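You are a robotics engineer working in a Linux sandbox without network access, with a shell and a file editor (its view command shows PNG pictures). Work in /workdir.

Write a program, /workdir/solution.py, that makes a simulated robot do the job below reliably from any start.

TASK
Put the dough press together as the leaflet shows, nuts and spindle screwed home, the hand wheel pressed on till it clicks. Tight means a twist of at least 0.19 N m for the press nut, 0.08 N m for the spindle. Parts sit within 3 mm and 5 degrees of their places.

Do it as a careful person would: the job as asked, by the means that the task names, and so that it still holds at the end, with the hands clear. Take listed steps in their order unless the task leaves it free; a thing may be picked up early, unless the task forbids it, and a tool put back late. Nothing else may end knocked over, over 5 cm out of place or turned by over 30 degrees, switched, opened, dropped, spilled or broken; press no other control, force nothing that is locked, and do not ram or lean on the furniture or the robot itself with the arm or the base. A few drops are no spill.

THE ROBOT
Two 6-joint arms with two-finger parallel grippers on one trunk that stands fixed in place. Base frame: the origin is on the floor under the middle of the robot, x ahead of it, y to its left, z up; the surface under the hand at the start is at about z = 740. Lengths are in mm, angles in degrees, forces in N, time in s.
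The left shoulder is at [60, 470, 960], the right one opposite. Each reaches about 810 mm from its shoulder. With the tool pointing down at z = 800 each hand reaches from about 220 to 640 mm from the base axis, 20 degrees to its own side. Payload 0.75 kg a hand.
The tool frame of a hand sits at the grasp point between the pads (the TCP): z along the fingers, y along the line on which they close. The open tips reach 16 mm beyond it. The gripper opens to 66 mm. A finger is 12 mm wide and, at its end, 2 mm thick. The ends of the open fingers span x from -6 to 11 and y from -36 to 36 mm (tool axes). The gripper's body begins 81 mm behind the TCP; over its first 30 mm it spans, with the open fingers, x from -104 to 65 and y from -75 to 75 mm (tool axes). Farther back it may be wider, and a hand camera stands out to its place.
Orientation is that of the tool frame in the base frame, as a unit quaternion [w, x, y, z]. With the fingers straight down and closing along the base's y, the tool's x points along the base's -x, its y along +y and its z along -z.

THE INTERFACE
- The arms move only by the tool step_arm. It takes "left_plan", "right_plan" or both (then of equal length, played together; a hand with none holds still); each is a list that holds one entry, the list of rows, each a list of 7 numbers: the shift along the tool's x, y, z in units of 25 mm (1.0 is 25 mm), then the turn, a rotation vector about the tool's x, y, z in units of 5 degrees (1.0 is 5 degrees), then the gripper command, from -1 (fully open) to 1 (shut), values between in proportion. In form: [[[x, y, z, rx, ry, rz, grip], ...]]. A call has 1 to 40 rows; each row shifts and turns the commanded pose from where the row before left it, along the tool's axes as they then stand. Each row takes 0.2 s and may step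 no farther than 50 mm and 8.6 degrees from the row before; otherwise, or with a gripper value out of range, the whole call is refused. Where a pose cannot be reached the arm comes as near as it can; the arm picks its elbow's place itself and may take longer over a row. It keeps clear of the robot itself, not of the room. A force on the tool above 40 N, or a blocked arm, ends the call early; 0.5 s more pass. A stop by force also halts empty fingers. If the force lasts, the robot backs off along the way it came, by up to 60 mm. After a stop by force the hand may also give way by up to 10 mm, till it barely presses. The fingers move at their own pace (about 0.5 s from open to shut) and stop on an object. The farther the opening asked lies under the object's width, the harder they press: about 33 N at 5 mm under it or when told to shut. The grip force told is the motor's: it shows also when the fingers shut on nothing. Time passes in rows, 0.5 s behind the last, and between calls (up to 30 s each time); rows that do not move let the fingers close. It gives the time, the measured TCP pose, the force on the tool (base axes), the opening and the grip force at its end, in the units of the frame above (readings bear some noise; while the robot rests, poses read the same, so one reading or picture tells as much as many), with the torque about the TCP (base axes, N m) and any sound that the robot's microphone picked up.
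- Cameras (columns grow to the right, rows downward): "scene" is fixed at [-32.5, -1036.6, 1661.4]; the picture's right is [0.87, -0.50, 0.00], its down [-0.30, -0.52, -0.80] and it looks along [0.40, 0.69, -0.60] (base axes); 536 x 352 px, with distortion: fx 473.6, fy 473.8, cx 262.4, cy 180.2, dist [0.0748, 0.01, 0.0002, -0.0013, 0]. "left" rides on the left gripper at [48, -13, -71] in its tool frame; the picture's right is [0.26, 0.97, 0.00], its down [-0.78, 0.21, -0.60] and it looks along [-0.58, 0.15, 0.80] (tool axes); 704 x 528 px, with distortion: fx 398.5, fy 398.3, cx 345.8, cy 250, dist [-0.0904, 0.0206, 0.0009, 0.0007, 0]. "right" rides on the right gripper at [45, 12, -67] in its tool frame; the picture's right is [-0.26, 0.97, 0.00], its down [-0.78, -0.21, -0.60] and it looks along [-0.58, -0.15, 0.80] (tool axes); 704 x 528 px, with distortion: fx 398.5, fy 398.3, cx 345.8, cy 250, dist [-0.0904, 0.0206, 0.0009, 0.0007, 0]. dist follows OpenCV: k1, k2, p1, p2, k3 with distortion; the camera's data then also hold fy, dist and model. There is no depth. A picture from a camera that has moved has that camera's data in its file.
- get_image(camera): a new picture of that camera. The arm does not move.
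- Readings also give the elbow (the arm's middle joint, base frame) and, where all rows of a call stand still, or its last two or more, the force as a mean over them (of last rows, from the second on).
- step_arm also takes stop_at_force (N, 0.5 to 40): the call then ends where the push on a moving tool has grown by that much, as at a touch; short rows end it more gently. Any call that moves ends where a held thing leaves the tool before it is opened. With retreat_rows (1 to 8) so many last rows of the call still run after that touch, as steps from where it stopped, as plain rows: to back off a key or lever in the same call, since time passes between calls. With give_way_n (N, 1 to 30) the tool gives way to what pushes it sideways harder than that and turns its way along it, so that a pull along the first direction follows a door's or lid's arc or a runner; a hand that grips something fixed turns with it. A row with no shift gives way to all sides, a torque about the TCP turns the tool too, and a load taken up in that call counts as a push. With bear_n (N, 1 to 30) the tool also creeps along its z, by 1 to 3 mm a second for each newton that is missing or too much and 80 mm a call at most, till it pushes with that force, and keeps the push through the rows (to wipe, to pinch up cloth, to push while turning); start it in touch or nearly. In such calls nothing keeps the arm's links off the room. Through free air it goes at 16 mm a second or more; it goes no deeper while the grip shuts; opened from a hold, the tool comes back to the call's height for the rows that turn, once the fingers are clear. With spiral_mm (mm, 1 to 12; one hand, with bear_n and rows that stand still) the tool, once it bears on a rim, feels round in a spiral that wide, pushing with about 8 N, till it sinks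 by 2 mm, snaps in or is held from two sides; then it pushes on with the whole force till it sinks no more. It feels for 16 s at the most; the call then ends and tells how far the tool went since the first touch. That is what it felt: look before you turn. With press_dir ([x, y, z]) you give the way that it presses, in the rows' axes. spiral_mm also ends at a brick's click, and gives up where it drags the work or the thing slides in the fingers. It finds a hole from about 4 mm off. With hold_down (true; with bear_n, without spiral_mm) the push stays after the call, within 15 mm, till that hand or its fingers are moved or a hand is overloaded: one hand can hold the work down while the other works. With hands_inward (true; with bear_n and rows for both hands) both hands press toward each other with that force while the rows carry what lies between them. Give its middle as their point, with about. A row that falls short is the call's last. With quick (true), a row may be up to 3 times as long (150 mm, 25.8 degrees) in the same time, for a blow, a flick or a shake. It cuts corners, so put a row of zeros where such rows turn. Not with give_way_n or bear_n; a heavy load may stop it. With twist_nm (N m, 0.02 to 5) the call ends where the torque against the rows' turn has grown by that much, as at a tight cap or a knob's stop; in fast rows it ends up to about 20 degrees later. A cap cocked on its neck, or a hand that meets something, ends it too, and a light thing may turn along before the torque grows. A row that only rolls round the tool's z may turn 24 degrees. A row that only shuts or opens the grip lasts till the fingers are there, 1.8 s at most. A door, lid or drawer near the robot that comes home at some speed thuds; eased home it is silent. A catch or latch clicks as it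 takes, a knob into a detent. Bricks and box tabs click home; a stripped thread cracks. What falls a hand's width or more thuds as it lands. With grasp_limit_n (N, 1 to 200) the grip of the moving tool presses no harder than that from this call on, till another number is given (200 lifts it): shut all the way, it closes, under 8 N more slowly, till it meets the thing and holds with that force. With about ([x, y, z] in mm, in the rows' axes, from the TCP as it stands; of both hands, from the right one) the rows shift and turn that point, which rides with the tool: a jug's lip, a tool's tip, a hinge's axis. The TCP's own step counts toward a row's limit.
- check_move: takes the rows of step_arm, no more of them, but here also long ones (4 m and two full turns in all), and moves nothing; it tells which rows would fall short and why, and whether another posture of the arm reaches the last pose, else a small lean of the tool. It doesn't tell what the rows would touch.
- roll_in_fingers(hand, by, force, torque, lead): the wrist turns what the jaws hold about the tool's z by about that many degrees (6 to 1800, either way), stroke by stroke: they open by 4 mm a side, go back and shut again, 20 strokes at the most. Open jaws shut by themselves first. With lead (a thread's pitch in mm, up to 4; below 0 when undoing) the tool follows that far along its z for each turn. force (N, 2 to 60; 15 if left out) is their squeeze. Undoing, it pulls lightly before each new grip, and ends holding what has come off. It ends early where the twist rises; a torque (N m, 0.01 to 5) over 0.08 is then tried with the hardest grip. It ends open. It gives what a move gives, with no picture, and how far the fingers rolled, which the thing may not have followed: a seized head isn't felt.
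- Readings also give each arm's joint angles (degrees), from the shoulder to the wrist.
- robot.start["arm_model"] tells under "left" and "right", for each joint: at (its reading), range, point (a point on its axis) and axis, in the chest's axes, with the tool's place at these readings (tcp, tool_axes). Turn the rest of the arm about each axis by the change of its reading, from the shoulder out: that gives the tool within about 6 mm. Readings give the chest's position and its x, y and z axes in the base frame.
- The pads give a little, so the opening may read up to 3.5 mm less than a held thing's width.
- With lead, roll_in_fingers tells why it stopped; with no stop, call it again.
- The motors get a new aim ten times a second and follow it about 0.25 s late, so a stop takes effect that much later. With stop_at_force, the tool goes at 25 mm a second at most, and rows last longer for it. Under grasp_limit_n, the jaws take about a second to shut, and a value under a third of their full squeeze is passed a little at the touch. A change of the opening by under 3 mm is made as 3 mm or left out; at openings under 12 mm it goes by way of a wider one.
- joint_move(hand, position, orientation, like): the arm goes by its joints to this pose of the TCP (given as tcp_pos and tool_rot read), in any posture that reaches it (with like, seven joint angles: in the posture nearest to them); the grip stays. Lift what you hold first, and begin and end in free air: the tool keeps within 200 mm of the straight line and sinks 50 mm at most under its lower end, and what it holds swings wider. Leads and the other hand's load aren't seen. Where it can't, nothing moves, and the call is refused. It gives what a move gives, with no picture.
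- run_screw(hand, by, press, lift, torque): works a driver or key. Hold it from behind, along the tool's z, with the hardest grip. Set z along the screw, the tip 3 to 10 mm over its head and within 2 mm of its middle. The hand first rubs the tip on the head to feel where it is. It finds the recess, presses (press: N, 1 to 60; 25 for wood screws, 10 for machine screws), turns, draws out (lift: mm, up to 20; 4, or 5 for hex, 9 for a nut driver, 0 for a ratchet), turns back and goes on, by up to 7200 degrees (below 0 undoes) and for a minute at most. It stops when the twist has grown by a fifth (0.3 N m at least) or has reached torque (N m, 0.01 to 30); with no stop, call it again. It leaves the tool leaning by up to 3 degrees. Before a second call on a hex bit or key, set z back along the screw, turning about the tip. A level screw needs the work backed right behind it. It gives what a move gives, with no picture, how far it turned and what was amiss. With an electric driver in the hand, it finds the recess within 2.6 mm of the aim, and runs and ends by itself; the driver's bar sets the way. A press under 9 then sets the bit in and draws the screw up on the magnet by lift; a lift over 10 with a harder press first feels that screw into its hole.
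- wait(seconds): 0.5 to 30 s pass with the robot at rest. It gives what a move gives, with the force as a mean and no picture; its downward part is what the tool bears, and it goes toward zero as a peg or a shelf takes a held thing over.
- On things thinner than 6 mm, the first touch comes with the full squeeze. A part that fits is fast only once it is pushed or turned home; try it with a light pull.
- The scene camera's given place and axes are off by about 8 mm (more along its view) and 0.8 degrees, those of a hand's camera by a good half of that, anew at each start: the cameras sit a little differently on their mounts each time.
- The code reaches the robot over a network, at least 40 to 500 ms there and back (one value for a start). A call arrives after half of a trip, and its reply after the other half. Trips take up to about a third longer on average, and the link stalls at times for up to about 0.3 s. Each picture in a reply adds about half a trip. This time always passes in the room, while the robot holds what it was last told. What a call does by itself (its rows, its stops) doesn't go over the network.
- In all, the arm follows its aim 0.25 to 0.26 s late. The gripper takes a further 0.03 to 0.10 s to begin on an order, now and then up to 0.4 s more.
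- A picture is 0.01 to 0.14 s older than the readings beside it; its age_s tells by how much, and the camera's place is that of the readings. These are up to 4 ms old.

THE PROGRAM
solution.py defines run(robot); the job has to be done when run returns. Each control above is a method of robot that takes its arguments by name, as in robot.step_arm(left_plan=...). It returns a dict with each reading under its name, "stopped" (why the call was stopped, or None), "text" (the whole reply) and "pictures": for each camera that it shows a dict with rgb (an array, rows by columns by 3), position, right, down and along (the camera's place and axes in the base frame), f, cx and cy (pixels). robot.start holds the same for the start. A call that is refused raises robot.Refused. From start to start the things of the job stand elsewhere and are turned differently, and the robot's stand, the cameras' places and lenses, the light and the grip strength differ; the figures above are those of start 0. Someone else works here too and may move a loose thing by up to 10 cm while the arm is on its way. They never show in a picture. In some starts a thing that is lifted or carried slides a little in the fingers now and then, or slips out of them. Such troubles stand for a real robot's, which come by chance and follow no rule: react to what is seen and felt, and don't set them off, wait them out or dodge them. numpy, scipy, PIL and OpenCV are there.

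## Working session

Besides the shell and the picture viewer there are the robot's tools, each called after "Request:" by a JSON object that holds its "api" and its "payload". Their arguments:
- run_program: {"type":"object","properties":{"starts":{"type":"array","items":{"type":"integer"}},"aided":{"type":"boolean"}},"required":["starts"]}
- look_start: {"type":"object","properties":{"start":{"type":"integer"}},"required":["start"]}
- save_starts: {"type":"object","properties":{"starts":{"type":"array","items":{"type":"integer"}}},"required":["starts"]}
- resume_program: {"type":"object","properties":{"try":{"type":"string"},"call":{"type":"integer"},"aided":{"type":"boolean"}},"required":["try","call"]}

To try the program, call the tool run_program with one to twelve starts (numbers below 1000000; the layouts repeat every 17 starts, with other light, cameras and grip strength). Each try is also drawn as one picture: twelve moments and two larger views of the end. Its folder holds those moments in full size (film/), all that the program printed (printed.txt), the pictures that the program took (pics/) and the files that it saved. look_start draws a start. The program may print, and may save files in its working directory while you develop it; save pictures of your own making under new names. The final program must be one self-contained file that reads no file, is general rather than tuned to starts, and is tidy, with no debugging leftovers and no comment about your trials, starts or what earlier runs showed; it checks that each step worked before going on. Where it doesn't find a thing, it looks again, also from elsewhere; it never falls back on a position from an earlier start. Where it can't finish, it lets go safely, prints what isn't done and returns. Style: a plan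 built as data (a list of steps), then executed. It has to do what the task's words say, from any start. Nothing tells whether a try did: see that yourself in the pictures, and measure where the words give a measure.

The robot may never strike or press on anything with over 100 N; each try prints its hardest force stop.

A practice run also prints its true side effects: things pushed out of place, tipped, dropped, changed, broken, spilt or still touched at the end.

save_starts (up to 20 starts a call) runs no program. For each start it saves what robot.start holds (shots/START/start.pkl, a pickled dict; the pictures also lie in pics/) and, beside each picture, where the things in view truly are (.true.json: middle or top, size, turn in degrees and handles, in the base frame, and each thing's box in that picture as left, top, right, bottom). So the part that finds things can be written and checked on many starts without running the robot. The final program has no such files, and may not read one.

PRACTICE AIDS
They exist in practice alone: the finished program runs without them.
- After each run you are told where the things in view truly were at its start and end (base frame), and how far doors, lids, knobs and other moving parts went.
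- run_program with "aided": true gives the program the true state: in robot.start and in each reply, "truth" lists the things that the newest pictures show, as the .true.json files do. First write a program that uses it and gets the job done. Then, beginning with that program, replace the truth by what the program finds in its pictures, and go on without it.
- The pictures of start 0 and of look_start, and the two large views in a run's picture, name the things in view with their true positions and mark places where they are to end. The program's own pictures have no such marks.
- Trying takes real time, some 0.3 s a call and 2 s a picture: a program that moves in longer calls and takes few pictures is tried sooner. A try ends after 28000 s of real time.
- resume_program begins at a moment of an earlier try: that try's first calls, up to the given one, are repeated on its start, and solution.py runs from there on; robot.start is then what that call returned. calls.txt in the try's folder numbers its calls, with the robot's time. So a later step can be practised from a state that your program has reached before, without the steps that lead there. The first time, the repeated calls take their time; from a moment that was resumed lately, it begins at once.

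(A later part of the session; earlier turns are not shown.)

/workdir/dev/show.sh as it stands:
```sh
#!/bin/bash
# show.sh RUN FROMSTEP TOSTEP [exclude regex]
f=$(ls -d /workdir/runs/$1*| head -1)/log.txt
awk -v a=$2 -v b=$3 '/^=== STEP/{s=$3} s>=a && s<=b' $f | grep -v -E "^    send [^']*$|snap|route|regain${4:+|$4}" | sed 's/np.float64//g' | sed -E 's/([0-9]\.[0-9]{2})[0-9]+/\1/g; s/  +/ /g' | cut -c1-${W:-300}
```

Request:
{"api": "run_program", "payload": {"starts": [50,51,52,53,54,55,56,59], "aided": true}}

```text
start 50: the program ran to its end; ended at 1136 s after 593 calls; force stops 0; side effects: none; picture: runs/022_start50/film.png
truly, at the start (base frame, mm): press stand middle [566.0, -25.0, 823.0], turned -91.0 degrees; ribbon die middle [485.0, 324.0, 752.0], turned -150.0 degrees; noodle die middle [480.0, 214.0, 752.0], turned -84.0 degrees; press barrel middle [622.0, 314.0, 773.0], turned -118.0 degrees; piston middle [622.0, 222.0, 776.0], turned -14.0 degrees; yoke middle [636.0, -361.0, 754.0], turned -122.0 degrees; press nut middle [396.0, -228.0, 747.0], turned -75.0 degrees; press nut middle [459.0, -133.0, 747.0], turned 15.0 degrees; spindle middle [586.0, -206.0, 754.0], turned 1.0 degrees; hand wheel middle [458.0, -392.0, 752.0], turned -136.0 degrees; yoke tray middle [551.0, -314.0, 752.0], turned -91.0 degrees; barrel tray middle [544.0, 281.0, 747.0], turned -84.0 degrees
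truly, at the end (base frame, mm): press stand middle [345.0, 23.0, 823.0], turned 150.0 degrees; ribbon die middle [366.0, 58.0, 762.0], turned 149.0 degrees; noodle die middle [330.0, -3.0, 803.0], turned -55.0 degrees; press barrel middle [329.0, -3.0, 835.0], turned -118.0 degrees; piston middle [329.0, -3.0, 843.0], turned -46.0 degrees; yoke middle [330.0, -4.0, 892.0], turned -30.0 degrees; press nut middle [286.0, 22.0, 901.0], turned -35.0 degrees; press nut middle [373.0, -28.0, 901.0], turned 9.0 degrees; spindle middle [330.0, -4.0, 903.0], turned -132.0 degrees; hand wheel middle [330.0, -4.0, 926.0], turned -108.0 degrees; teal t-shirt middle [516.0, 545.0, 775.0], its own corners (two of the hem, then the upper outer ends) [[582.0, 541.0, 741.0], [524.0, 540.0, 741.0], [482.0, 639.0, 741.0], [571.0, 467.0, 746.0]], the middle of its top edge [429.0, 546.0, 748.0], 19% lying open; yoke tray middle [552.0, -314.0, 752.0], turned -91.0 degrees; barrel tray middle [544.0, 281.0, 747.0], turned -84.0 degrees; blue tea towel middle [540.0, -627.0, 761.0], its own corners [[530.0, -572.0, 741.0], [611.0, -721.0, 741.0], [559.0, -717.0, 757.0], [444.0, -517.0, 741.0]], 23% lying open; orange dish cloth middle [285.0, -721.0, 752.0], its own corners [[243.0, -702.0, 741.0], [205.0, -744.0, 740.0], [378.0, -819.0, 741.0], [359.0, -644.0, 741.0]], 46% lying open
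The press is put together.

start 51: the program ran to its end; ended at 1198 s after 589 calls; force stops 0; side effects: none; picture: runs/022_start51/film.png
truly, at the start (base frame, mm): press stand middle [506.0, -119.0, 823.0], turned -80.0 degrees; ribbon die middle [588.0, 91.0, 752.0], turned 26.0 degrees; noodle die middle [490.0, 117.0, 752.0], turned 48.0 degrees; press barrel middle [580.0, 191.0, 773.0], turned -80.0 degrees; piston middle [527.0, 284.0, 776.0], turned 67.0 degrees; yoke middle [628.0, -446.0, 754.0], turned 92.0 degrees; press nut middle [439.0, -369.0, 751.0], turned 23.0 degrees; press nut middle [450.0, -246.0, 747.0], turned -75.0 degrees; spindle middle [541.0, -306.0, 754.0], turned 165.0 degrees; hand wheel middle [542.0, -478.0, 752.0], turned -48.0 degrees; yoke tray middle [520.0, -402.0, 752.0], turned -88.0 degrees; barrel tray middle [521.0, 186.0, 747.0], turned -92.0 degrees; press leaflet middle [780.0, -110.0, 873.0], turned -90.0 degrees
truly, at the end (base frame, mm): press stand middle [302.0, -46.0, 823.0], turned -18.0 degrees; ribbon die middle [290.0, -87.0, 762.0], turned 161.0 degrees; noodle die middle [312.0, -18.0, 803.0], turned 104.0 degrees; press barrel middle [312.0, -17.0, 835.0], turned -98.0 degrees; piston middle [311.0, -17.0, 843.0], turned 19.0 degrees; yoke middle [312.0, -17.0, 892.0], turned 162.0 degrees; press nut middle [359.0, -33.0, 901.0], turned 44.0 degrees; press nut middle [264.0, -2.0, 901.0], turned -68.0 degrees; spindle middle [312.0, -17.0, 903.0], turned -93.0 degrees; hand wheel middle [312.0, -17.0, 926.0], turned 23.0 degrees; teal t-shirt middle [466.0, 445.0, 775.0], its own corners (two of the hem, then the upper outer ends) [[532.0, 441.0, 741.0], [474.0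, 440.0, 741.0], [432.0, 539.0, 741.0], [521.0, 367.0, 746.0]], the middle of its top edge [379.0, 446.0, 748.0], 19% lying open; yoke tray middle [520.0, -402.0, 752.0], turned -88.0 degrees; barrel tray middle [521.0, 186.0, 747.0], turned -92.0 degrees; blue tea towel middle [490.0, -727.0, 761.0], its own corners [[480.0, -672.0, 741.0], [561.0, -821.0, 741.0], [509.0, -817.0, 757.0], [394.0, -617.0, 741.0]], 23% lying open; pink t-shirt middle [685.0, 454.0, 774.0], its own corners (two of the hem, then the upper outer ends) [[705.0, 500.0, 741.0], [701.0, 434.0, 741.0], [711.0, 365.0, 741.0], [649.0, 525.0, 741.0]], the middle of its top edge [693.0, 416.0, 796.0], 18% lying open
The press is put together.

start 52: the program ran to its end; ended at 1761 s after 684 calls; force stops 0; side effects: none; picture: runs/022_start52/film.png
truly, at the start (base frame, mm): press stand middle [557.0, -123.0, 823.0], turned -170.0 degrees; ribbon die middle [484.0, 176.0, 752.0], turned -179.0 degrees; noodle die middle [455.0, 79.0, 752.0], turned 140.0 degrees; press barrel middle [576.0, 197.0, 773.0], turned -31.0 degrees; piston middle [480.0, 242.0, 776.0], turned 71.0 degrees; yoke middle [629.0, -451.0, 754.0], turned 165.0 degrees; press nut middle [488.0, -371.0, 751.0], turned 66.0 degrees; press nut middle [482.0, -244.0, 747.0], turned 178.0 degrees; spindle middle [572.0, -387.0, 754.0], turned -128.0 degrees; hand wheel middle [489.0, -462.0, 752.0], turned -163.0 degrees; yoke tray middle [560.0, -385.0, 752.0], turned -91.0 degrees; barrel tray middle [555.0, 157.0, 747.0], turned -90.0 degrees
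truly, at the end (base frame, mm): press stand middle [557.0, -123.0, 823.0], turned -170.0 degrees; ribbon die middle [484.0, 176.0, 752.0], turned -179.0 degrees; noodle die middle [455.0, 79.0, 752.0], turned 140.0 degrees; press barrel middle [576.0, 197.0, 773.0], turned -31.0 degrees; piston middle [480.0, 242.0, 776.0], turned 71.0 degrees; yoke middle [629.0, -451.0, 754.0], turned 165.0 degrees; press nut middle [488.0, -371.0, 751.0], turned 66.0 degrees; press nut middle [517.0, -309.0, 751.0], turned -77.0 degrees; spindle middle [570.0, -385.0, 754.0], turned 176.0 degrees; hand wheel middle [489.0, -462.0, 752.0], turned -163.0 degrees; teal t-shirt middle [516.0, 445.0, 775.0], its own corners (two of the hem, then the upper outer ends) [[582.0, 441.0, 741.0], [524.0, 440.0, 741.0], [482.0, 539.0, 741.0], [571.0, 367.0, 746.0]], the middle of its top edge [429.0, 446.0, 748.0], 19% lying open; yoke tray middle [560.0, -385.0, 752.0], turned -91.0 degrees
Trying to slide the stand within reach: the stand is not within reach
Trying to slide the stand within reach: the stand is not within reach
Trying to slide the stand within reach: the stand is not within reach
Trying to slide the stand within reach: the stand is not within reach
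Trying to slide the stand within reach: the stand is not within reach
Not done: slide the stand within reach; look over the right side again; look over the left side again; lay the noodle die in the cradle; lay the ribbon die in its ring; set the barrel on the die; put the piston in the barrel; put the yoke on the studs; screw the first nut home; screw the second nut home; screw the spindle home; press the hand wheel on

start 53: the program ran to its end; ended at 1523 s after 551 calls; force stops 0; side effects: none; picture: runs/022_start53/film.png
truly, at the start (base frame, mm): press stand middle [490.0, -41.0, 823.0], turned -115.0 degrees; ribbon die middle [441.0, 245.0, 752.0], turned 154.0 degrees; noodle die middle [447.0, 161.0, 752.0], turned -69.0 degrees; press barrel middle [537.0, 316.0, 773.0], turned 99.0 degrees; piston middle [448.0, 321.0, 776.0], turned -99.0 degrees; yoke middle [644.0, -286.0, 754.0], turned -101.0 degrees; press nut middle [431.0, -275.0, 751.0], turned -120.0 degrees; press nut middle [441.0, -352.0, 751.0], turned 1.0 degrees; spindle middle [479.0, -405.0, 754.0], turned 114.0 degrees; hand wheel middle [541.0, -371.0, 752.0], turned -150.0 degrees; yoke tray middle [539.0, -319.0, 752.0], turned -87.0 degrees
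truly, at the end (base frame, mm): press stand middle [347.0, -11.0, 823.0], turned 126.0 degrees; ribbon die middle [381.0, 13.0, 762.0], turned 126.0 degrees; noodle die middle [323.0, -29.0, 803.0], turned -58.0 degrees; press barrel middle [323.0, -30.0, 835.0], turned 60.0 degrees; piston middle [429.0, 236.0, 781.0], turned -22.0 degrees; yoke middle [644.0, -286.0, 754.0], turned -101.0 degrees; press nut middle [431.0, -275.0, 751.0], turned -120.0 degrees; press nut middle [441.0, -352.0, 751.0], turned 1.0 degrees; spindle middle [479.0, -405.0, 754.0], turned 114.0 degrees; hand wheel middle [541.0, -371.0, 752.0], turned -150.0 degrees; teal t-shirt middle [516.0, 495.0, 775.0], its own corners (two of the hem, then the upper outer ends) [[582.0, 491.0, 741.0], [524.0, 490.0, 741.0], [481.0, 590.0, 741.0], [571.0, 417.0, 746.0]], the middle of its top edge [429.0, 496.0, 748.0], 19% lying open; yoke tray middle [539.0, -319.0, 752.0], turned -87.0 degrees; barrel tray middle [546.0, 219.0, 747.0], turned -92.0 degrees; blue tea towel middle [540.0, -676.0, 761.0], its own corners [[530.0, -622.0, 741.0], [611.0, -771.0, 741.0], [559.0, -766.0, 757.0], [444.0, -567.0, 741.0]], 23% lying open; orange dish cloth middle [285.0, -771.0, 752.0], its own corners [[243.0, -752.0, 741.0], [206.0, -794.0, 740.0], [379.0, -869.0, 741.0], [359.0, -694.0, 741.0]], 46% lying open
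Trying to put the piston in the barrel: the piston slipped out of the fingers
Trying to put the piston in the barrel: the piston slipped out of the fingers
Trying to put the piston in the barrel: the piston is nowhere to be seen
Trying to put the piston in the barrel: the piston is nowhere to be seen
Trying to put the piston in the barrel: the piston is nowhere to be seen
Not done: put the piston in the barrel; put the yoke on the studs; screw the first nut home; screw the second nut home; screw the spindle home; press the hand wheel on

start 54: the program ran to its end; ended at 1033 s after 572 calls; force stops 0; side effects: none; picture: runs/022_start54/film.png
truly, at the start (base frame, mm): press stand middle [591.0, -7.0, 823.0], turned -129.0 degrees; ribbon die middle [463.0, 281.0, 752.0], turned -132.0 degrees; noodle die middle [473.0, 201.0, 752.0], turned -178.0 degrees; press barrel middle [542.0, 173.0, 773.0], turned -1.0 degrees; piston middle [670.0, 205.0, 776.0], turned -177.0 degrees; yoke middle [629.0, -268.0, 754.0], turned -124.0 degrees; press nut middle [467.0, -291.0, 751.0], turned 180.0 degrees; press nut middle [303.0, -198.0, 747.0], turned -73.0 degrees; spindle middle [530.0, -246.0, 754.0], turned 126.0 degrees; yoke tray middle [560.0, -290.0, 752.0], turned -90.0 degrees; barrel tray middle [560.0, 260.0, 747.0], turned -88.0 degrees
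truly, at the end (base frame, mm): press stand middle [352.0, -12.0, 823.0], turned 149.0 degrees; ribbon die middle [374.0, 23.0, 762.0], turned 149.0 degrees; noodle die middle [337.0, -38.0, 803.0], turned -149.0 degrees; press barrel middle [337.0, -39.0, 835.0], turned -33.0 degrees; piston middle [337.0, -38.0, 843.0], turned 167.0 degrees; yoke middle [337.0, -37.0, 892.0], turned -31.0 degrees; press nut middle [294.0, -12.0, 901.0], turned -177.0 degrees; press nut middle [379.0, -64.0, 901.0], turned -91.0 degrees; spindle middle [337.0, -37.0, 903.0], turned -33.0 degrees; hand wheel middle [337.0, -37.0, 926.0], turned -108.0 degrees; teal t-shirt middle [516.0, 545.0, 775.0], its own corners (two of the hem, then the upper outer ends) [[582.0, 541.0, 741.0], [524.0, 540.0, 741.0], [481.0, 640.0, 741.0], [571.0, 467.0, 746.0]], the middle of its top edge [429.0, 546.0, 748.0], 19% lying open; blue tea towel middle [540.0, -626.0, 761.0], its own corners [[530.0, -572.0, 741.0], [611.0, -721.0, 741.0], [559.0, -716.0, 757.0], [444.0, -517.0, 741.0]], 23% lying open; yoke tray middle [560.0, -290.0, 752.0], turned -90.0 degrees; orange dish cloth middle [285.0, -721.0, 752.0], its own corners [[243.0, -702.0, 741.0], [206.0, -744.0, 740.0], [379.0, -819.0, 741.0], [359.0, -644.0, 741.0]], 46% lying open; barrel tray middle [560.0, 260.0, 747.0], turned -88.0 degrees
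The press is put together.

start 55: the program ran to its end; ended at 1108 s after 591 calls; force stops 0; side effects: none; picture: runs/022_start55/film.png
truly, at the start (base frame, mm): press stand middle [511.0, -8.0, 823.0], turned -15.0 degrees; ribbon die middle [499.0, 382.0, 752.0], turned 41.0 degrees; noodle die middle [505.0, 223.0, 752.0], turned -23.0 degrees; press barrel middle [581.0, 363.0, 773.0], turned -107.0 degrees; piston middle [653.0, 230.0, 776.0], turned 73.0 degrees; yoke middle [668.0, -264.0, 754.0], turned -104.0 degrees; press nut middle [370.0, -221.0, 747.0], turned -29.0 degrees; press nut middle [480.0, -209.0, 751.0], turned 21.0 degrees; spindle middle [592.0, -266.0, 754.0], turned -35.0 degrees; hand wheel middle [493.0, -356.0, 752.0], turned 98.0 degrees; yoke tray middle [570.0, -279.0, 752.0], turned -88.0 degrees; barrel tray middle [553.0, 287.0, 747.0], turned -90.0 degrees
truly, at the end (base frame, mm): press stand middle [294.0, -39.0, 823.0], turned -13.0 degrees; ribbon die middle [285.0, -81.0, 762.0], turned -14.0 degrees; noodle die middle [301.0, -10.0, 803.0], turned 24.0 degrees; press barrel middle [301.0, -10.0, 835.0], turned -135.0 degrees; piston middle [302.0, -10.0, 843.0], turned 15.0 degrees; yoke middle [300.0, -9.0, 892.0], turned -13.0 degrees; press nut middle [252.0, 2.0, 901.0], turned -32.0 degrees; press nut middle [350.0, -21.0, 901.0], turned 32.0 degrees; spindle middle [300.0, -9.0, 903.0], turned -88.0 degrees; hand wheel middle [300.0, -9.0, 926.0], turned 165.0 degrees; teal t-shirt middle [516.0, 545.0, 775.0], its own corners (two of the hem, then the upper outer ends) [[582.0, 541.0, 741.0], [524.0, 540.0, 741.0], [482.0, 639.0, 741.0], [571.0, 467.0, 746.0]], the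 middle of its top edge [429.0, 546.0, 748.0], 19% lying open; blue tea towel middle [540.0, -627.0, 761.0], its own corners [[530.0, -572.0, 741.0], [611.0, -721.0, 741.0], [559.0, -717.0, 757.0], [444.0, -517.0, 741.0]], 23% lying open; barrel tray middle [553.0, 287.0, 747.0], turned -90.0 degrees; orange dish cloth middle [285.0, -721.0, 752.0], its own corners [[243.0, -702.0, 741.0], [205.0, -744.0, 740.0], [378.0, -819.0, 741.0], [359.0, -644.0, 741.0]], 46% lying open; yoke tray middle [571.0, -279.0, 752.0], turned -88.0 degrees
The press is put together.

start 56: the program ran to its end; ended at 1191 s after 553 calls; force stops 0; side effects: none; picture: runs/022_start56/film.png
truly, at the start (base frame, mm): press stand middle [521.0, -73.0, 823.0], turned 84.0 degrees; ribbon die middle [396.0, 276.0, 752.0], turned -12.0 degrees; noodle die middle [457.0, 144.0, 752.0], turned 31.0 degrees; press barrel middle [536.0, 306.0, 773.0], turned 70.0 degrees; piston middle [585.0, 207.0, 776.0], turned 109.0 degrees; yoke middle [602.0, -358.0, 754.0], turned 74.0 degrees; press nut middle [311.0, -209.0, 747.0], turned 116.0 degrees; press nut middle [417.0, -366.0, 751.0], turned 0.0 degrees; spindle middle [458.0, -237.0, 754.0], turned -149.0 degrees; hand wheel middle [513.0, -360.0, 752.0], turned 62.0 degrees; barrel tray middle [494.0, 222.0, 747.0], turned -86.0 degrees; yoke tray middle [510.0, -340.0, 752.0], turned -90.0 degrees
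truly, at the end (base frame, mm): press stand middle [326.0, -12.0, 823.0], turned 124.0 degrees; ribbon die middle [360.0, 12.0, 762.0], turned -53.0 degrees; noodle die middle [301.0, -29.0, 803.0], turned 52.0 degrees; press barrel middle [302.0, -30.0, 835.0], turned 27.0 degrees; piston middle [302.0, -30.0, 843.0], turned 91.0 degrees; yoke middle [301.0, -29.0, 892.0], turned 124.0 degrees; press nut middle [329.0, -70.0, 901.0], turned 103.0 degrees; press nut middle [273.0, 13.0, 901.0], turned 28.0 degrees; spindle middle [301.0, -29.0, 903.0], turned -27.0 degrees; hand wheel middle [301.0, -29.0, 926.0], turned 106.0 degrees; teal t-shirt middle [466.0, 495.0, 775.0], its own corners (two of the hem, then the upper outer ends) [[532.0, 491.0, 741.0], [474.0, 490.0, 741.0], [432.0, 589.0, 741.0], [521.0, 417.0, 746.0]], the middle of its top edge [379.0, 496.0, 748.0], 19% lying open; yoke tray middle [511.0, -339.0, 752.0], turned -90.0 degrees; barrel tray middle [493.0, 226.0, 747.0], turned -88.0 degrees; blue tea towel middle [490.0, -677.0, 761.0], its own corners [[480.0, -622.0, 741.0], [561.0, -771.0, 741.0], [509.0, -767.0, 757.0], [394.0, -567.0, 741.0]], 23% lying open; orange dish cloth middle [235.0, -771.0, 752.0], its own corners [[193.0, -752.0, 741.0], [155.0, -794.0, 740.0], [328.0, -869.0, 741.0], [309.0, -694.0, 741.0]], 46% lying open
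The press is put together.

start 59: the program ran to its end; ended at 1293 s after 612 calls; force stops 0; side effects: none; picture: runs/022_start59/film.png
truly, at the start (base frame, mm): press stand middle [596.0, 138.0, 823.0], turned 93.0 degrees; ribbon die middle [476.0, 405.0, 752.0], turned 1.0 degrees; noodle die middle [532.0, 312.0, 752.0], turned 163.0 degrees; press barrel middle [575.0, 454.0, 773.0], turned 80.0 degrees; piston middle [662.0, 348.0, 776.0], turned 76.0 degrees; yoke middle [685.0, -168.0, 754.0], turned 103.0 degrees; press nut middle [438.0, -38.0, 747.0], turned 140.0 degrees; press nut middle [347.0, -101.0, 747.0], turned -148.0 degrees; spindle middle [545.0, -121.0, 754.0], turned 72.0 degrees; hand wheel middle [584.0, -262.0, 752.0], turned -61.0 degrees; barrel tray middle [559.0, 384.0, 747.0], turned -90.0 degrees; yoke tray middle [575.0, -202.0, 752.0], turned -89.0 degrees
truly, at the end (base frame, mm): press stand middle [295.0, -43.0, 823.0], turned 76.0 degrees; ribbon die middle [337.0, -54.0, 762.0], turned -103.0 degrees; noodle die middle [266.0, -37.0, 803.0], turned 106.0 degrees; press barrel middle [266.0, -37.0, 835.0], turned 5.0 degrees; piston middle [266.0, -36.0, 843.0], turned 23.0 degrees; yoke middle [266.0, -36.0, 892.0], turned 77.0 degrees; press nut middle [255.0, -85.0, 901.0], turned 144.0 degrees; press nut middle [278.0, 12.0, 901.0], turned -150.0 degrees; spindle middle [266.0, -36.0, 903.0], turned -25.0 degrees; hand wheel middle [266.0, -36.0, 926.0], turned -15.0 degrees; orange dish cloth middle [285.0, -621.0, 752.0], its own corners [[243.0, -602.0, 741.0], [205.0, -644.0, 740.0], [378.0, -719.0, 741.0], [359.0, -544.0, 741.0]], 46% lying open; blue tea towel middle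 [540.0, -527.0, 761.0], its own corners [[530.0, -472.0, 741.0], [611.0, -621.0, 741.0], [559.0, -617.0, 757.0], [444.0, -417.0, 741.0]], 23% lying open; barrel tray middle [559.0, 384.0, 747.0], turned -90.0 degrees; teal t-shirt middle [516.0, 645.0, 775.0], its own corners (two of the hem, then the upper outer ends) [[582.0, 641.0, 741.0], [524.0, 640.0, 741.0], [482.0, 739.0, 741.0], [571.0, 567.0, 746.0]], the middle of its top edge [429.0, 646.0, 748.0], 19% lying open
The press is put together.
```

```bash
cd /workdir; W=220 dev/show.sh 022_start52 3 3 | head -24 | cut -c1-220; echo; W=200 dev/show.sh 022_start53 9 9 "creep|route|stand left|stand right" | head -70 | cut -c1-230
```

```text
=== STEP 3 slide the stand within reach t 94.2 cpu 15.27 calls 59
 stand [ 558.6 -121.08 189.86] 467.06
 slide plan 62.01 [('r', -1, [-159.0, -13.0], [437.0, -99.0, 138.0]), ('l', 1, [-111.0, 115.0], [317.0, -6.0, 113.0])] 0.98
 aside first nut 14.41 right (25.4, 9.5) 5.0 0 to 0 [ 516. -308. 744.] 0.0
 loose first nut 0 (0.74, (0.74), (1.47), 71.86) [ 2.15 2.17 0.47 -0.03 0.07 -0. ]
 find first nut [([484.0, -240.0, 742.0], 0, 0.74, 0.75, 1.47, 71.88)]
 loose first nut 0 (0.69, (0.18), (0.82), 72.05) [ 0.34 -0.02 -0.08 -0.04 0.06 0. ]
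 creep 9.59 [-1.92 -1.54 -9.46]
 creep 3 [ -2.73 -2.06 -10.89]
 creep 0.5 [-2.55 -0.62 -5.59]
 creep 0.5 [-0.56 0.4 -0.59]
 closed first nut 24.9 33.1 [-0.55 0.25 -0.64 -0.95 0.42 0.13]
 held first nut 0.63 60.31 [-0.14 -0.96 -0.06 -0.29 0.07 0.01]
 best turn 9.18 105
 held first nut 0.76 59.24 [ 0.1 -0.28 -0.26 -0.12 0.14 0.02]
 set down [-0.12 -2.02 1.71 -0.69 0.05 -0.07]
 loose first nut 0 (0.79, (0.82), (1.62), 70.78) [ 0.01 -0.41 0.8 0.04 0.02 0. ]
 stand right 0 0.62 43.8 [-0. 0.74 -0.53 0.06 0. -0.06]
 stand right 4 0.62 43.8 [ 0.18 0.82 -0.28 0.02 -0.02 -0.16]
 stand right 12 0.63 43.8 [ 0.21 0.82 -0.25 0.01 -0.03 -0.18]
 search [(0.67, 450, [564.0, -116.0, 192.0]), (0.31, 417, [586.0, -127.0, 144.0]), (0.3, 380, [553.0, -83.0, 108.0]), (0.23, 450, [586.0, -94.0, 156.0]), (0.25, 430, [553.0, -116.0, 48.0])]
 stand right 0 0.79 578.01 [ 0.93 -0.51 -0.34 -0.12 0.06 0.11]
 stand [ 557.65 -120.78 190.01] 465.05
 slide plan 48.91 [('r', -1, [-159.0, -13.0], [436.0, -99.0, 138.0]), ('l', 1, [-111.0, 116.0], [316.0, -6.0, 113.0])] 0.89

=== STEP 9 put the piston in the barrel t 392.0 cpu 45.14 calls 217
 fetch piston 18.65 ('left', 16, (0.0), array([ 20., 27., 103., 0., 50., 5.]))
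 loose piston 0 (0.75, (0.95), (1.71), 101.54) [ 0.84 -0.57 4.24 0.03 -0.42 0.17]
 find piston [([448.0, 324.0, 749.0], 0, 0.73, 0.95, 1.68, 101.55)]
 loose piston 0 (0.80, (0.95), (1.71), 110.99) [-0.03 0.02 -0.2 0.03 -0.33 0.01]
 closed piston 14.5 33.5 [-0.68 0.47 -1.44 0.26 0.02 0.11]
 send 8 409.4 lag [ 0.26 1.98 0.54 -0.29 -0.53 0.04] ['stopped in row 8 (left hand): the held thing left the tool; the commanded pose is now the measured one']
TROUBLE the piston slipped out of the fingers
 watch ribbon die (0, (0.0), (0.0), 0) [0.02 0.04 0.13 0.05 0.04 0.09] z 14.13 tcp [ 202.78 -279.95 101.41]
 truth [('ribbon die', [-0.6, -41.6, 22.0]), ('noodle die', [-0.5, 30.0, 63.0]), ('press barrel', [-1.3, 30.6, 95.0])] believed held None stand [347.0, -11.0, 823.0] 126.0
 watch ribbon die (0.70, (0.94), (1.39), 170.20) [ 0.13 0.34 1.65 1.43 -0.82 -0.09] z 15.66 tcp [ 58.98 -29.21 129.33]
 truth [('ribbon die', [-0.6, -41.6, 22.0]), ('noodle die', [-0.5, 30.0, 63.0]), ('press barrel', [-1.3, 30.6, 95.0])] believed held None stand [347.0, -11.0, 823.0] 126.0
 watch barrel (0, 1, 1.0, 0) [ 0.11 -0.27 0.69 0.28 0.04 -0.44] z 66.49 tcp [ 58.9 -29.16 129.35]
 truth [('ribbon die', [-0.6, -41.6, 22.0]), ('noodle die', [-0.5, 30.0, 63.0]), ('press barrel', [-1.3, 30.6, 95.0])] believed held None stand [347.0, -11.0, 823.0] 126.0
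 watch barrel (0.75, 1, 1.75, 100.80) [ 0.12 -0.45 0.7 0.17 0.29 0. ] z 66.5 tcp [ 89.75 33.26 171.26]
 truth [('ribbon die', [-0.6, -41.6, 22.0]), ('noodle die', [-0.5, 30.0, 63.0]), ('press barrel', [-1.3, 30.6, 95.0])] believed held None stand [347.0, -11.0, 823.0] 126.0
 find piston []
 find piston [([442.0, 276.0, 766.0], 104, 0.72, 0.71, 1.35, 67.88)]
 loose piston 104 (0.82, (0.86), (1.69), 41.05) [-1.35 2.42 -4.26 -0.01 0.11 -0.03]
 find piston [([443.0, 279.0, 768.0], 104, 0.74, 0.87, 1.61, 41.74), ([445.0, 279.0, 767.0], 104, 0.66, 0.87, 1.53, 41.65)]
 leaning 105 (0.86, (0.86), (1.73), 42.40)
 fetch piston -100.0 None
 aside piston 8.07 left (16, 40) 65.0 104 to 0 [516. 292. 744.] 0.0
 loose piston 104 (0.66, (0.95), (1.56), 96.61) [ 0.02 2.84 2.82 0.32 0. -0. ]
 find piston [([441.0, 277.0, 769.0], 104, 0.6, 0.96, 1.52, 98.32)]
 leaning 105 (0.72, (0.95), (1.61), 95.74)
 loose piston 104 (0.74, (0.94), (1.67), 116.29) [-0.3 -0.97 -0.18 0.38 0.04 -0.01]
 leaning 105 (0.74, (0.94), (1.68), 116.20)
 closed piston 14.3 33.3 [-0.52 0.33 -0.45 -0.27 -0.76 0.24]
 held piston 0.63 84.07 [-0.33 -1.23 -0.51 0.28 -0.1 -0. ]
 best turn 5.14 165
 send 46 461.6 lag [ 0.63 -5.71 -10.05 35.16 14.62 -179.23] ['stopped in row 7 (left hand): the held thing left the tool; the commanded pose is now the measured one']
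TROUBLE the piston slipped out of the fingers
 watch ribbon die (0, (0.0), (0.0), 0) [-0.01 0.01 0.05 0.05 -0.02 0. ] z 14.05 tcp [ 145.67 -210.51 104.85]
 truth [('ribbon die', [-0.6, -41.6, 22.0]), ('noodle die', [-0.5, 30.0, 63.0]), ('press barrel', [-1.3, 30.6, 95.0])] believed held None stand [347.0, -11.0, 823.0] 126.0
 watch ribbon die (0.69, (0.95), (1.37), 166.98) [ 0.33 0.26 1.3 0.96 -0.84 -0.2 ] z 15.3 tcp [ 58. -28.09 128.65]
 truth [('ribbon die', [-0.6, -41.6, 22.0]), ('noodle die', [-0.5, 30.0, 63.0]), ('press barrel', [-1.3, 30.6, 95.0])] believed held None stand [347.0, -11.0, 823.0] 126.0
 watch barrel (0, 1, 1.0, 0) [-0.06 -0.28 0.9 0.95 0.09 -1.38] z 66.7 tcp [ 58.03 -28.01 128.76]
 truth [('ribbon die', [-0.6, -41.6, 22.0]), ('noodle die', [-0.5, 30.0, 63.0]), ('press barrel', [-1.3, 30.6, 95.0])] believed held None stand [347.0, -11.0, 823.0] 126.0
 watch barrel (0.77, 1, 1.77, 103.45) [ 0.15 -0.47 0.76 0.17 0.25 0. ] z 66.56 tcp [ 87.61 33.34 175.01]
 truth [('ribbon die', [-0.6, -41.6, 22.0]), ('noodle die', [-0.5, 30.0, 63.0]), ('press barrel', [-1.3, 30.6, 95.0])] believed held None stand [347.0, -11.0, 823.0] 126.0
 find piston []
 find piston [([345.0, -41.0, 799.0], 0, 0.51, 0.84, 0.89, 33.51)]
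 loose piston 0 (0.46, (0.0), (0.37), 8.73) [ 0.88 0.3 -0.01 0.02 0.02 -0. ]
 find piston []
 leaning 2 (0, (0.0), (-0.18), 0)
 find piston []
 find piston []
 find piston [([284.0, 36.0, 777.0], 104, 0.5, 0.95, 1.06, 77.18)]
 loose piston 104 (0.31, (0.86), (0.81), 58.74) [ 4.47 -2.19 -5. -0.01 -2.84 0.7 ]
 find piston [([328.0, 75.0, 776.0], 104, 0.58, 0.89, 1.2, 37.0)]
 leaning 104 (0.58, (0.88), (1.20), 37.0)
 find piston [([413.0, 241.0, 765.0], 104, 0.55, 0.96, 1.26, 59.05)]
 loose piston 104 (0.37, (0.93), (1.06), 81.02) [ 0.84 -0.82 -0.58 0.03 -1.4 0.35]
 find piston []
 leaning 108 (0.44, (0.93), (1.12), 77.89)
 find piston [([412.0, 237.0, 765.0], 104, 0.57, 0.96, 1.3, 64.88), ([285.0, 36.0, 777.0], 104, 0.64, 0.89, 1.21, 33.56)]
 find piston []
 find piston [([561.0, -605.0, 765.0], 104, 0.59, 0.74, 1.21, 37.19), ([492.0, -607.0, 765.0], 104, 0.51, 0.9, 1.07, 69.59)]
 loose piston 104 (0.40, (0.69), (0.91), 113.73) [-20.27 -5.16 4.01 0.03 4.17 -1.04]
 find piston []
 leaning 104 (0.41, (0.69), (0.93), 113.57)
 loose piston 104 (0.30, (0.65), (0.82), 122.33) [-5.59 -2.22 -7.3 0.01 1.17 -0.29]
 find piston []
 leaning 119 (0.32, (0.64), (0.79), 109.12)
 find piston []
 find piston [([569.0, -608.0, 765.0], 104, 0.61, 0.74, 1.25, 49.72)]
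 find piston []
 find piston []
 fetch piston -100.0 None
```

```bash
cd /workdir && W=220 dev/show.sh 022_start52 3 3 | sed -n 24,44p | cut -c1-200; ls runs/022_start52 | head -30; ls runs/022_start53 | tr '\n' ' ' | cut -c1-1500; cat src/50_gauge.py
```

```text
 slide plan 48.91 [('r', -1, [-159.0, -13.0], [436.0, -99.0, 138.0]), ('l', 1, [-111.0, 116.0], [316.0, -6.0, 113.0])] 0.89
 stand right 0 0.59 43.81 [-1.09 1.83 -0.58 0.09 0.05 -0.19]
 stand right 4 0.58 43.82 [-0.79 1.9 -0.26 0.02 -0.02 -0.27]
 stand right 12 0.39 45.66 [-3.46 -2.31 0.14 -0.01 0.01 0.94]
 search [(0.7, 447, [563.0, -116.0, 192.0]), (0.3, 428, [596.0, -138.0, 120.0]), (0.29, 355, [552.0, -83.0, 96.0]), (0.23, 424, [574.0, -83.0, 168.0]), (0.27, 443, [596.0, -94.0, 252.0])]
 stand right 0 0.8 571.24 [ 1.3 -0.35 -0.27 -0.1 0.02 0.02]
 stand [ 557.69 -120.95 190.05] 465.21
 slide plan 48.94 [('r', -1, [-159.0, -13.0], [436.0, -99.0, 138.0]), ('l', 1, [-111.0, 116.0], [316.0, -7.0, 113.0])] 0.91
 stand right 0 0.63 43.8 [-0.93 1.68 -0.52 0.08 0.05 -0.17]
 stand right 4 0.62 43.81 [-0.67 1.69 -0.28 0.02 -0.01 -0.24]
 stand right 12 0.25 56.4 [-23.71 -9.59 0.42 -0.05 0.01 5.13]
 search [(0.68, 449, [563.0, -116.0, 192.0]), (0.31, 421, [585.0, -127.0, 144.0]), (0.23, 418, [585.0, -83.0, 168.0]), (0.26, 439, [596.0, -94.0, 252.0]), (0.26, 374, [563.0, -94.0, 84.0])]
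 stand right 0 0.79 563.8 [ 1.23 -0.33 -0.16 -0.09 -0.03 0.06]
 stand [ 557.74 -120.9 189.99] 465.22
 slide plan 48.93 [('r', -1, [-159.0, -13.0], [436.0, -99.0, 138.0]), ('l', 1, [-111.0, 116.0], [316.0, -6.0, 113.0])] 0.91
 stand right 0 0.67 42.93 [-0.72 1.63 -0.59 0.09 0.05 -0.15]
 stand right 4 0.67 42.94 [-0.48 1.64 -0.33 0.03 -0.01 -0.24]
 stand right 12 0.22 45.64 [-5.38 -6.36 0.3 -0.04 0. 2.04]
 search [(0.68, 444, [563.0, -116.0, 192.0]), (0.25, 351, [563.0, -94.0, 84.0]), (0.3, 445, [596.0, -138.0, 120.0]), (0.31, 447, [596.0, -94.0, 252.0]), (0.21, 439, [585.0, -138.0, 84.0])]
 stand right 0 0.79 570.89 [ 0.71 -0.11 0.05 -0.07 0.06 0.11]
 stand [ 557.37 -121.04 190.01] 464.33
calls.txt
film
film.png
log.txt
pics
printed.txt
s001_survey.jpg
s002_survey.jpg
s003_survey.jpg
s004_survey.jpg
s005_first_nut.jpg
s006_first_nut.jpg
s007_held.jpg
s008_first_nut.jpg
snaps.pkl
solution.py
state_00.pkl
state_01.pkl
state_02.pkl
state_03.pkl
state_15.pkl
calls.txt film film.png log.txt pics printed.txt s001_survey.jpg s002_survey.jpg s003_survey.jpg s004_survey.jpg s005_survey.jpg s006_survey.jpg s007_survey.jpg s008_survey.jpg s009_noodle_die.jpg s010_noodle_die.jpg s011_held.jpg s012_aim.jpg s013_aim.jpg s014_aim.jpg s015_watch.jpg s016_ribbon_die.jpg s017_ribbon_die.jpg s018_held.jpg s019_aim.jpg s020_aim.jpg s021_aim.jpg s022_watch.jpg s023_barrel.jpg s024_barrel.jpg s025_held.jpg s026_aim.jpg s027_aim.jpg s028_aim.jpg s029_watch.jpg s030_piston.jpg s031_piston.jpg s032_watch.jpg s033_watch.jpg s034_watch.jpg s035_watch.jpg s036_lookout.jpg s037_lookout.jpg s038_piston.jpg s039_piston.jpg s040_piston.jpg s041_held.jpg s042_watch.jpg s043_watch.jpg s044_watch.jpg s045_watch.jpg s046_lookout.jpg s047_lookout.jpg s048_piston.jpg s049_lookout.jpg s050_lookout.jpg s051_lookout.jpg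 s052_piston.jpg s053_lookout.jpg s054_piston.jpg s055_lookout.jpg s056_lookout.jpg s057_lookout.jpg s058_piston.jpg s059_piston.jpg s060_lookout.jpg s061_lookout.jpg s062_lookout.jpg s063_lookout.jpg s064_piston.jpg s065_lookout.jpg s066_piston.jpg s067_lookout.jpg s068_lookout.jpg s069_lookout.jpg s070_lookout.jpg s071_lookout.jpg s072_lookout.jpg s073_lookout.jpg s074_lookout.jpg s075_piston.jpg s076_piston.jpg s077_lookout.jpg s078_lookout.jpg s079_lookout.jpg s080_piston.jpg s081_lookout.jpg s082_lookout.jpg s083_lookout.jpg s084_lookout.jpg s085_watch.jpg s086_watch.jpg s087_watch.jpg s088_watch.jpg s089_lookout.jpg s090_lookout.jpg s091_lookout


# ---------------------------------------------------------------- what the readings are off by

JOINT_DOUBT, MOUNT_DOUBT = (1, 0.45, 0.45, 3, 1.5, 3), (4, 4, 8, 0.5, 0.5, 0.5)
CAMERA_NOISE = spread([0.7] * 3, [0.2] * 3)


def on_table(x, y, yaw):
    return frame(Rz(yaw), np.stack([x, y, 0 * x + TABLE], -1))


class Gauge:
    """A Kalman filter over both arms' errors and the stand's place (x, y, yaw)."""

    def __init__(self, arms):
        self.state = np.zeros(27)
        self.doubt = spread(JOINT_DOUBT, MOUNT_DOUBT, JOINT_DOUBT, MOUNT_DOUBT, [30] * 3)
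        self.share = {arm: slice(12 * k, 12 * k + 12) for k, arm in enumerate(arms)}
        for arm in arms:
            arm.error = self.state[self.share[arm]]

    @property
    def stand(self):
        return on_table(*self.state[24:])

    def move_stand(self, place, sigma):
        self.state[24:] = place
        self.doubt[24:], self.doubt[:, 24:] = 0, 0
        self.doubt[24:, 24:] = spread(sigma, sigma, sigma / 2)

    def slope(self, predict, state):
        T = predict(state)
        return T, np.stack([between(T, predict(state + step)) for step in 0.01 * np.eye(len(state))], 1) / 0.01

    def expect(self, predict, noise):
        T, H = self.slope(predict, self.state)
        return T, H @ self.doubt @ H.T + noise

    def learn(self, predict, noise, match):
        noise, state = noise + 4 * np.linalg.inv(match.information + 1e-4 * np.eye(6)), self.state
        for _ in range(3):
            T, H = self.slope(predict, state)
            gain = self.doubt @ H.T @ np.linalg.inv(H @ self.doubt @ H.T + noise)
            state = self.state + gain @ (between(T, match.pose) + H @ (state - self.state))
        self.state[:] = state
        self.doubt -= gain @ H @ self.doubt

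    def see_fingers(self, arm, views):
        """Learns how the camera sits from pictures of the empty fingers, given with their openings."""
        def predict(state):
            return inv(arm.told_mount @ nudge(state[self.share[arm]][6:]))

        T, noise = predict(self.state), spread([0.08] * 3, [0.03] * 3)
        poses = frame(p=grid(np.arange(-15, 16, 1.5), np.arange(-15, 16, 1.5), np.arange(-27, 28, 3))) @ T
        T = poses[np.argmax(sum(view.scan(finger_outline(gap), T, poses, 5) for view, gap in views))]
        quality = []
        for view, gap in views:
            prior, doubt = self.expect(predict, noise)
            match = view.fit(finger_outline(gap), T, doubt, prior=prior)
            quality.append(match.quality)
            if match.quality > 0.4:
                self.learn(predict, noise, match)
                T = match.pose
        log('fingers', arm.hand, np.array(quality), arm.error[6:])  #dbg
        return np.median(quality) > 0.5

    def stand_model(self, view):
        def predict(state):
            return inv(view.arm.camera(view, state[self.share[view.arm]])) @ on_table(*state[24:])

        into = carry(predict(self.state))
        return predict, into @ CAMERA_NOISE @ into.T

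    def loosen(self, sigma):
        """Allows for the stand having been shifted by about sigma."""
        self.doubt[24:, 24:] += spread(sigma, sigma, sigma / 2)

    def see_stand(self, view, shape, others):
        """The stand's pose in the view, if it shows about where it is thought to be."""
        (predict, noise), kept = self.stand_model(view), self.doubt.copy()
        for sigma, least in ((0, 45), (4, 80), (12, 120)):
            self.loosen(sigma)
            T, doubt = self.expect(predict, noise)
            match = view.locate(shape, T, doubt, [(other, T @ pose) for other, pose in others])
            log('  stand', view.arm.hand, sigma, match.quality, match.seen, between(T, match.pose))  #dbg
            if match.quality > 0.53 and match.seen > least:
                self.learn(predict, noise, match)
                return match
        self.doubt = kept
        return None

    def find_stand(self, view, shape, others, middle, reach):
        """Searches the view for the stand within reach of middle."""
        back, kept = inv(view.arm.camera(view)), (self.state.copy(), self.doubt.copy())
        spots = middle + grid(*[np.arange(-reach, reach + 1, 11.0)] * 2)
        places = np.vstack([np.c_[spots, np.full(len(spots), yaw)] for yaw in range(0, 360, 12)])
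        score = np.concatenate([view.scan(shape, back @ on_table(*middle, some[0, 2]), back @ on_table(*some.T), 5, most=60)
                                for some in np.split(places, 30)])
        found = []
        for _ in range(5):
            place = places[score.argmax()]
            score[(norm(places[:, :2] - place[:2], axis=1) < 25) & (abs(wrap(places[:, 2] - place[2])) < 25)] = -1
            self.move_stand(place, 30)
            T, doubt = self.expect(*self.stand_model(view))
            hiding = [(other, T @ pose) for other, pose in others]
            start = view.locate(shape, T, spread([6] * 3, [3] * 3), hiding).pose
            found.append((view.locate(shape, T, doubt, [(other, start @ pose) for other, pose in others], start), place))
        log('  search', [(round(m.quality, 2), round(m.seen), p.round().tolist()) for m, p in found])  #dbg
        match, place = max(found, key=lambda one: one[0].quality)
        if match.quality < 0.56 or match.seen < 120:
            self.state[:], self.doubt = kept
            return False
        self.move_stand(place, 100)
        self.learn(*self.stand_model(view), match)
        return True
```

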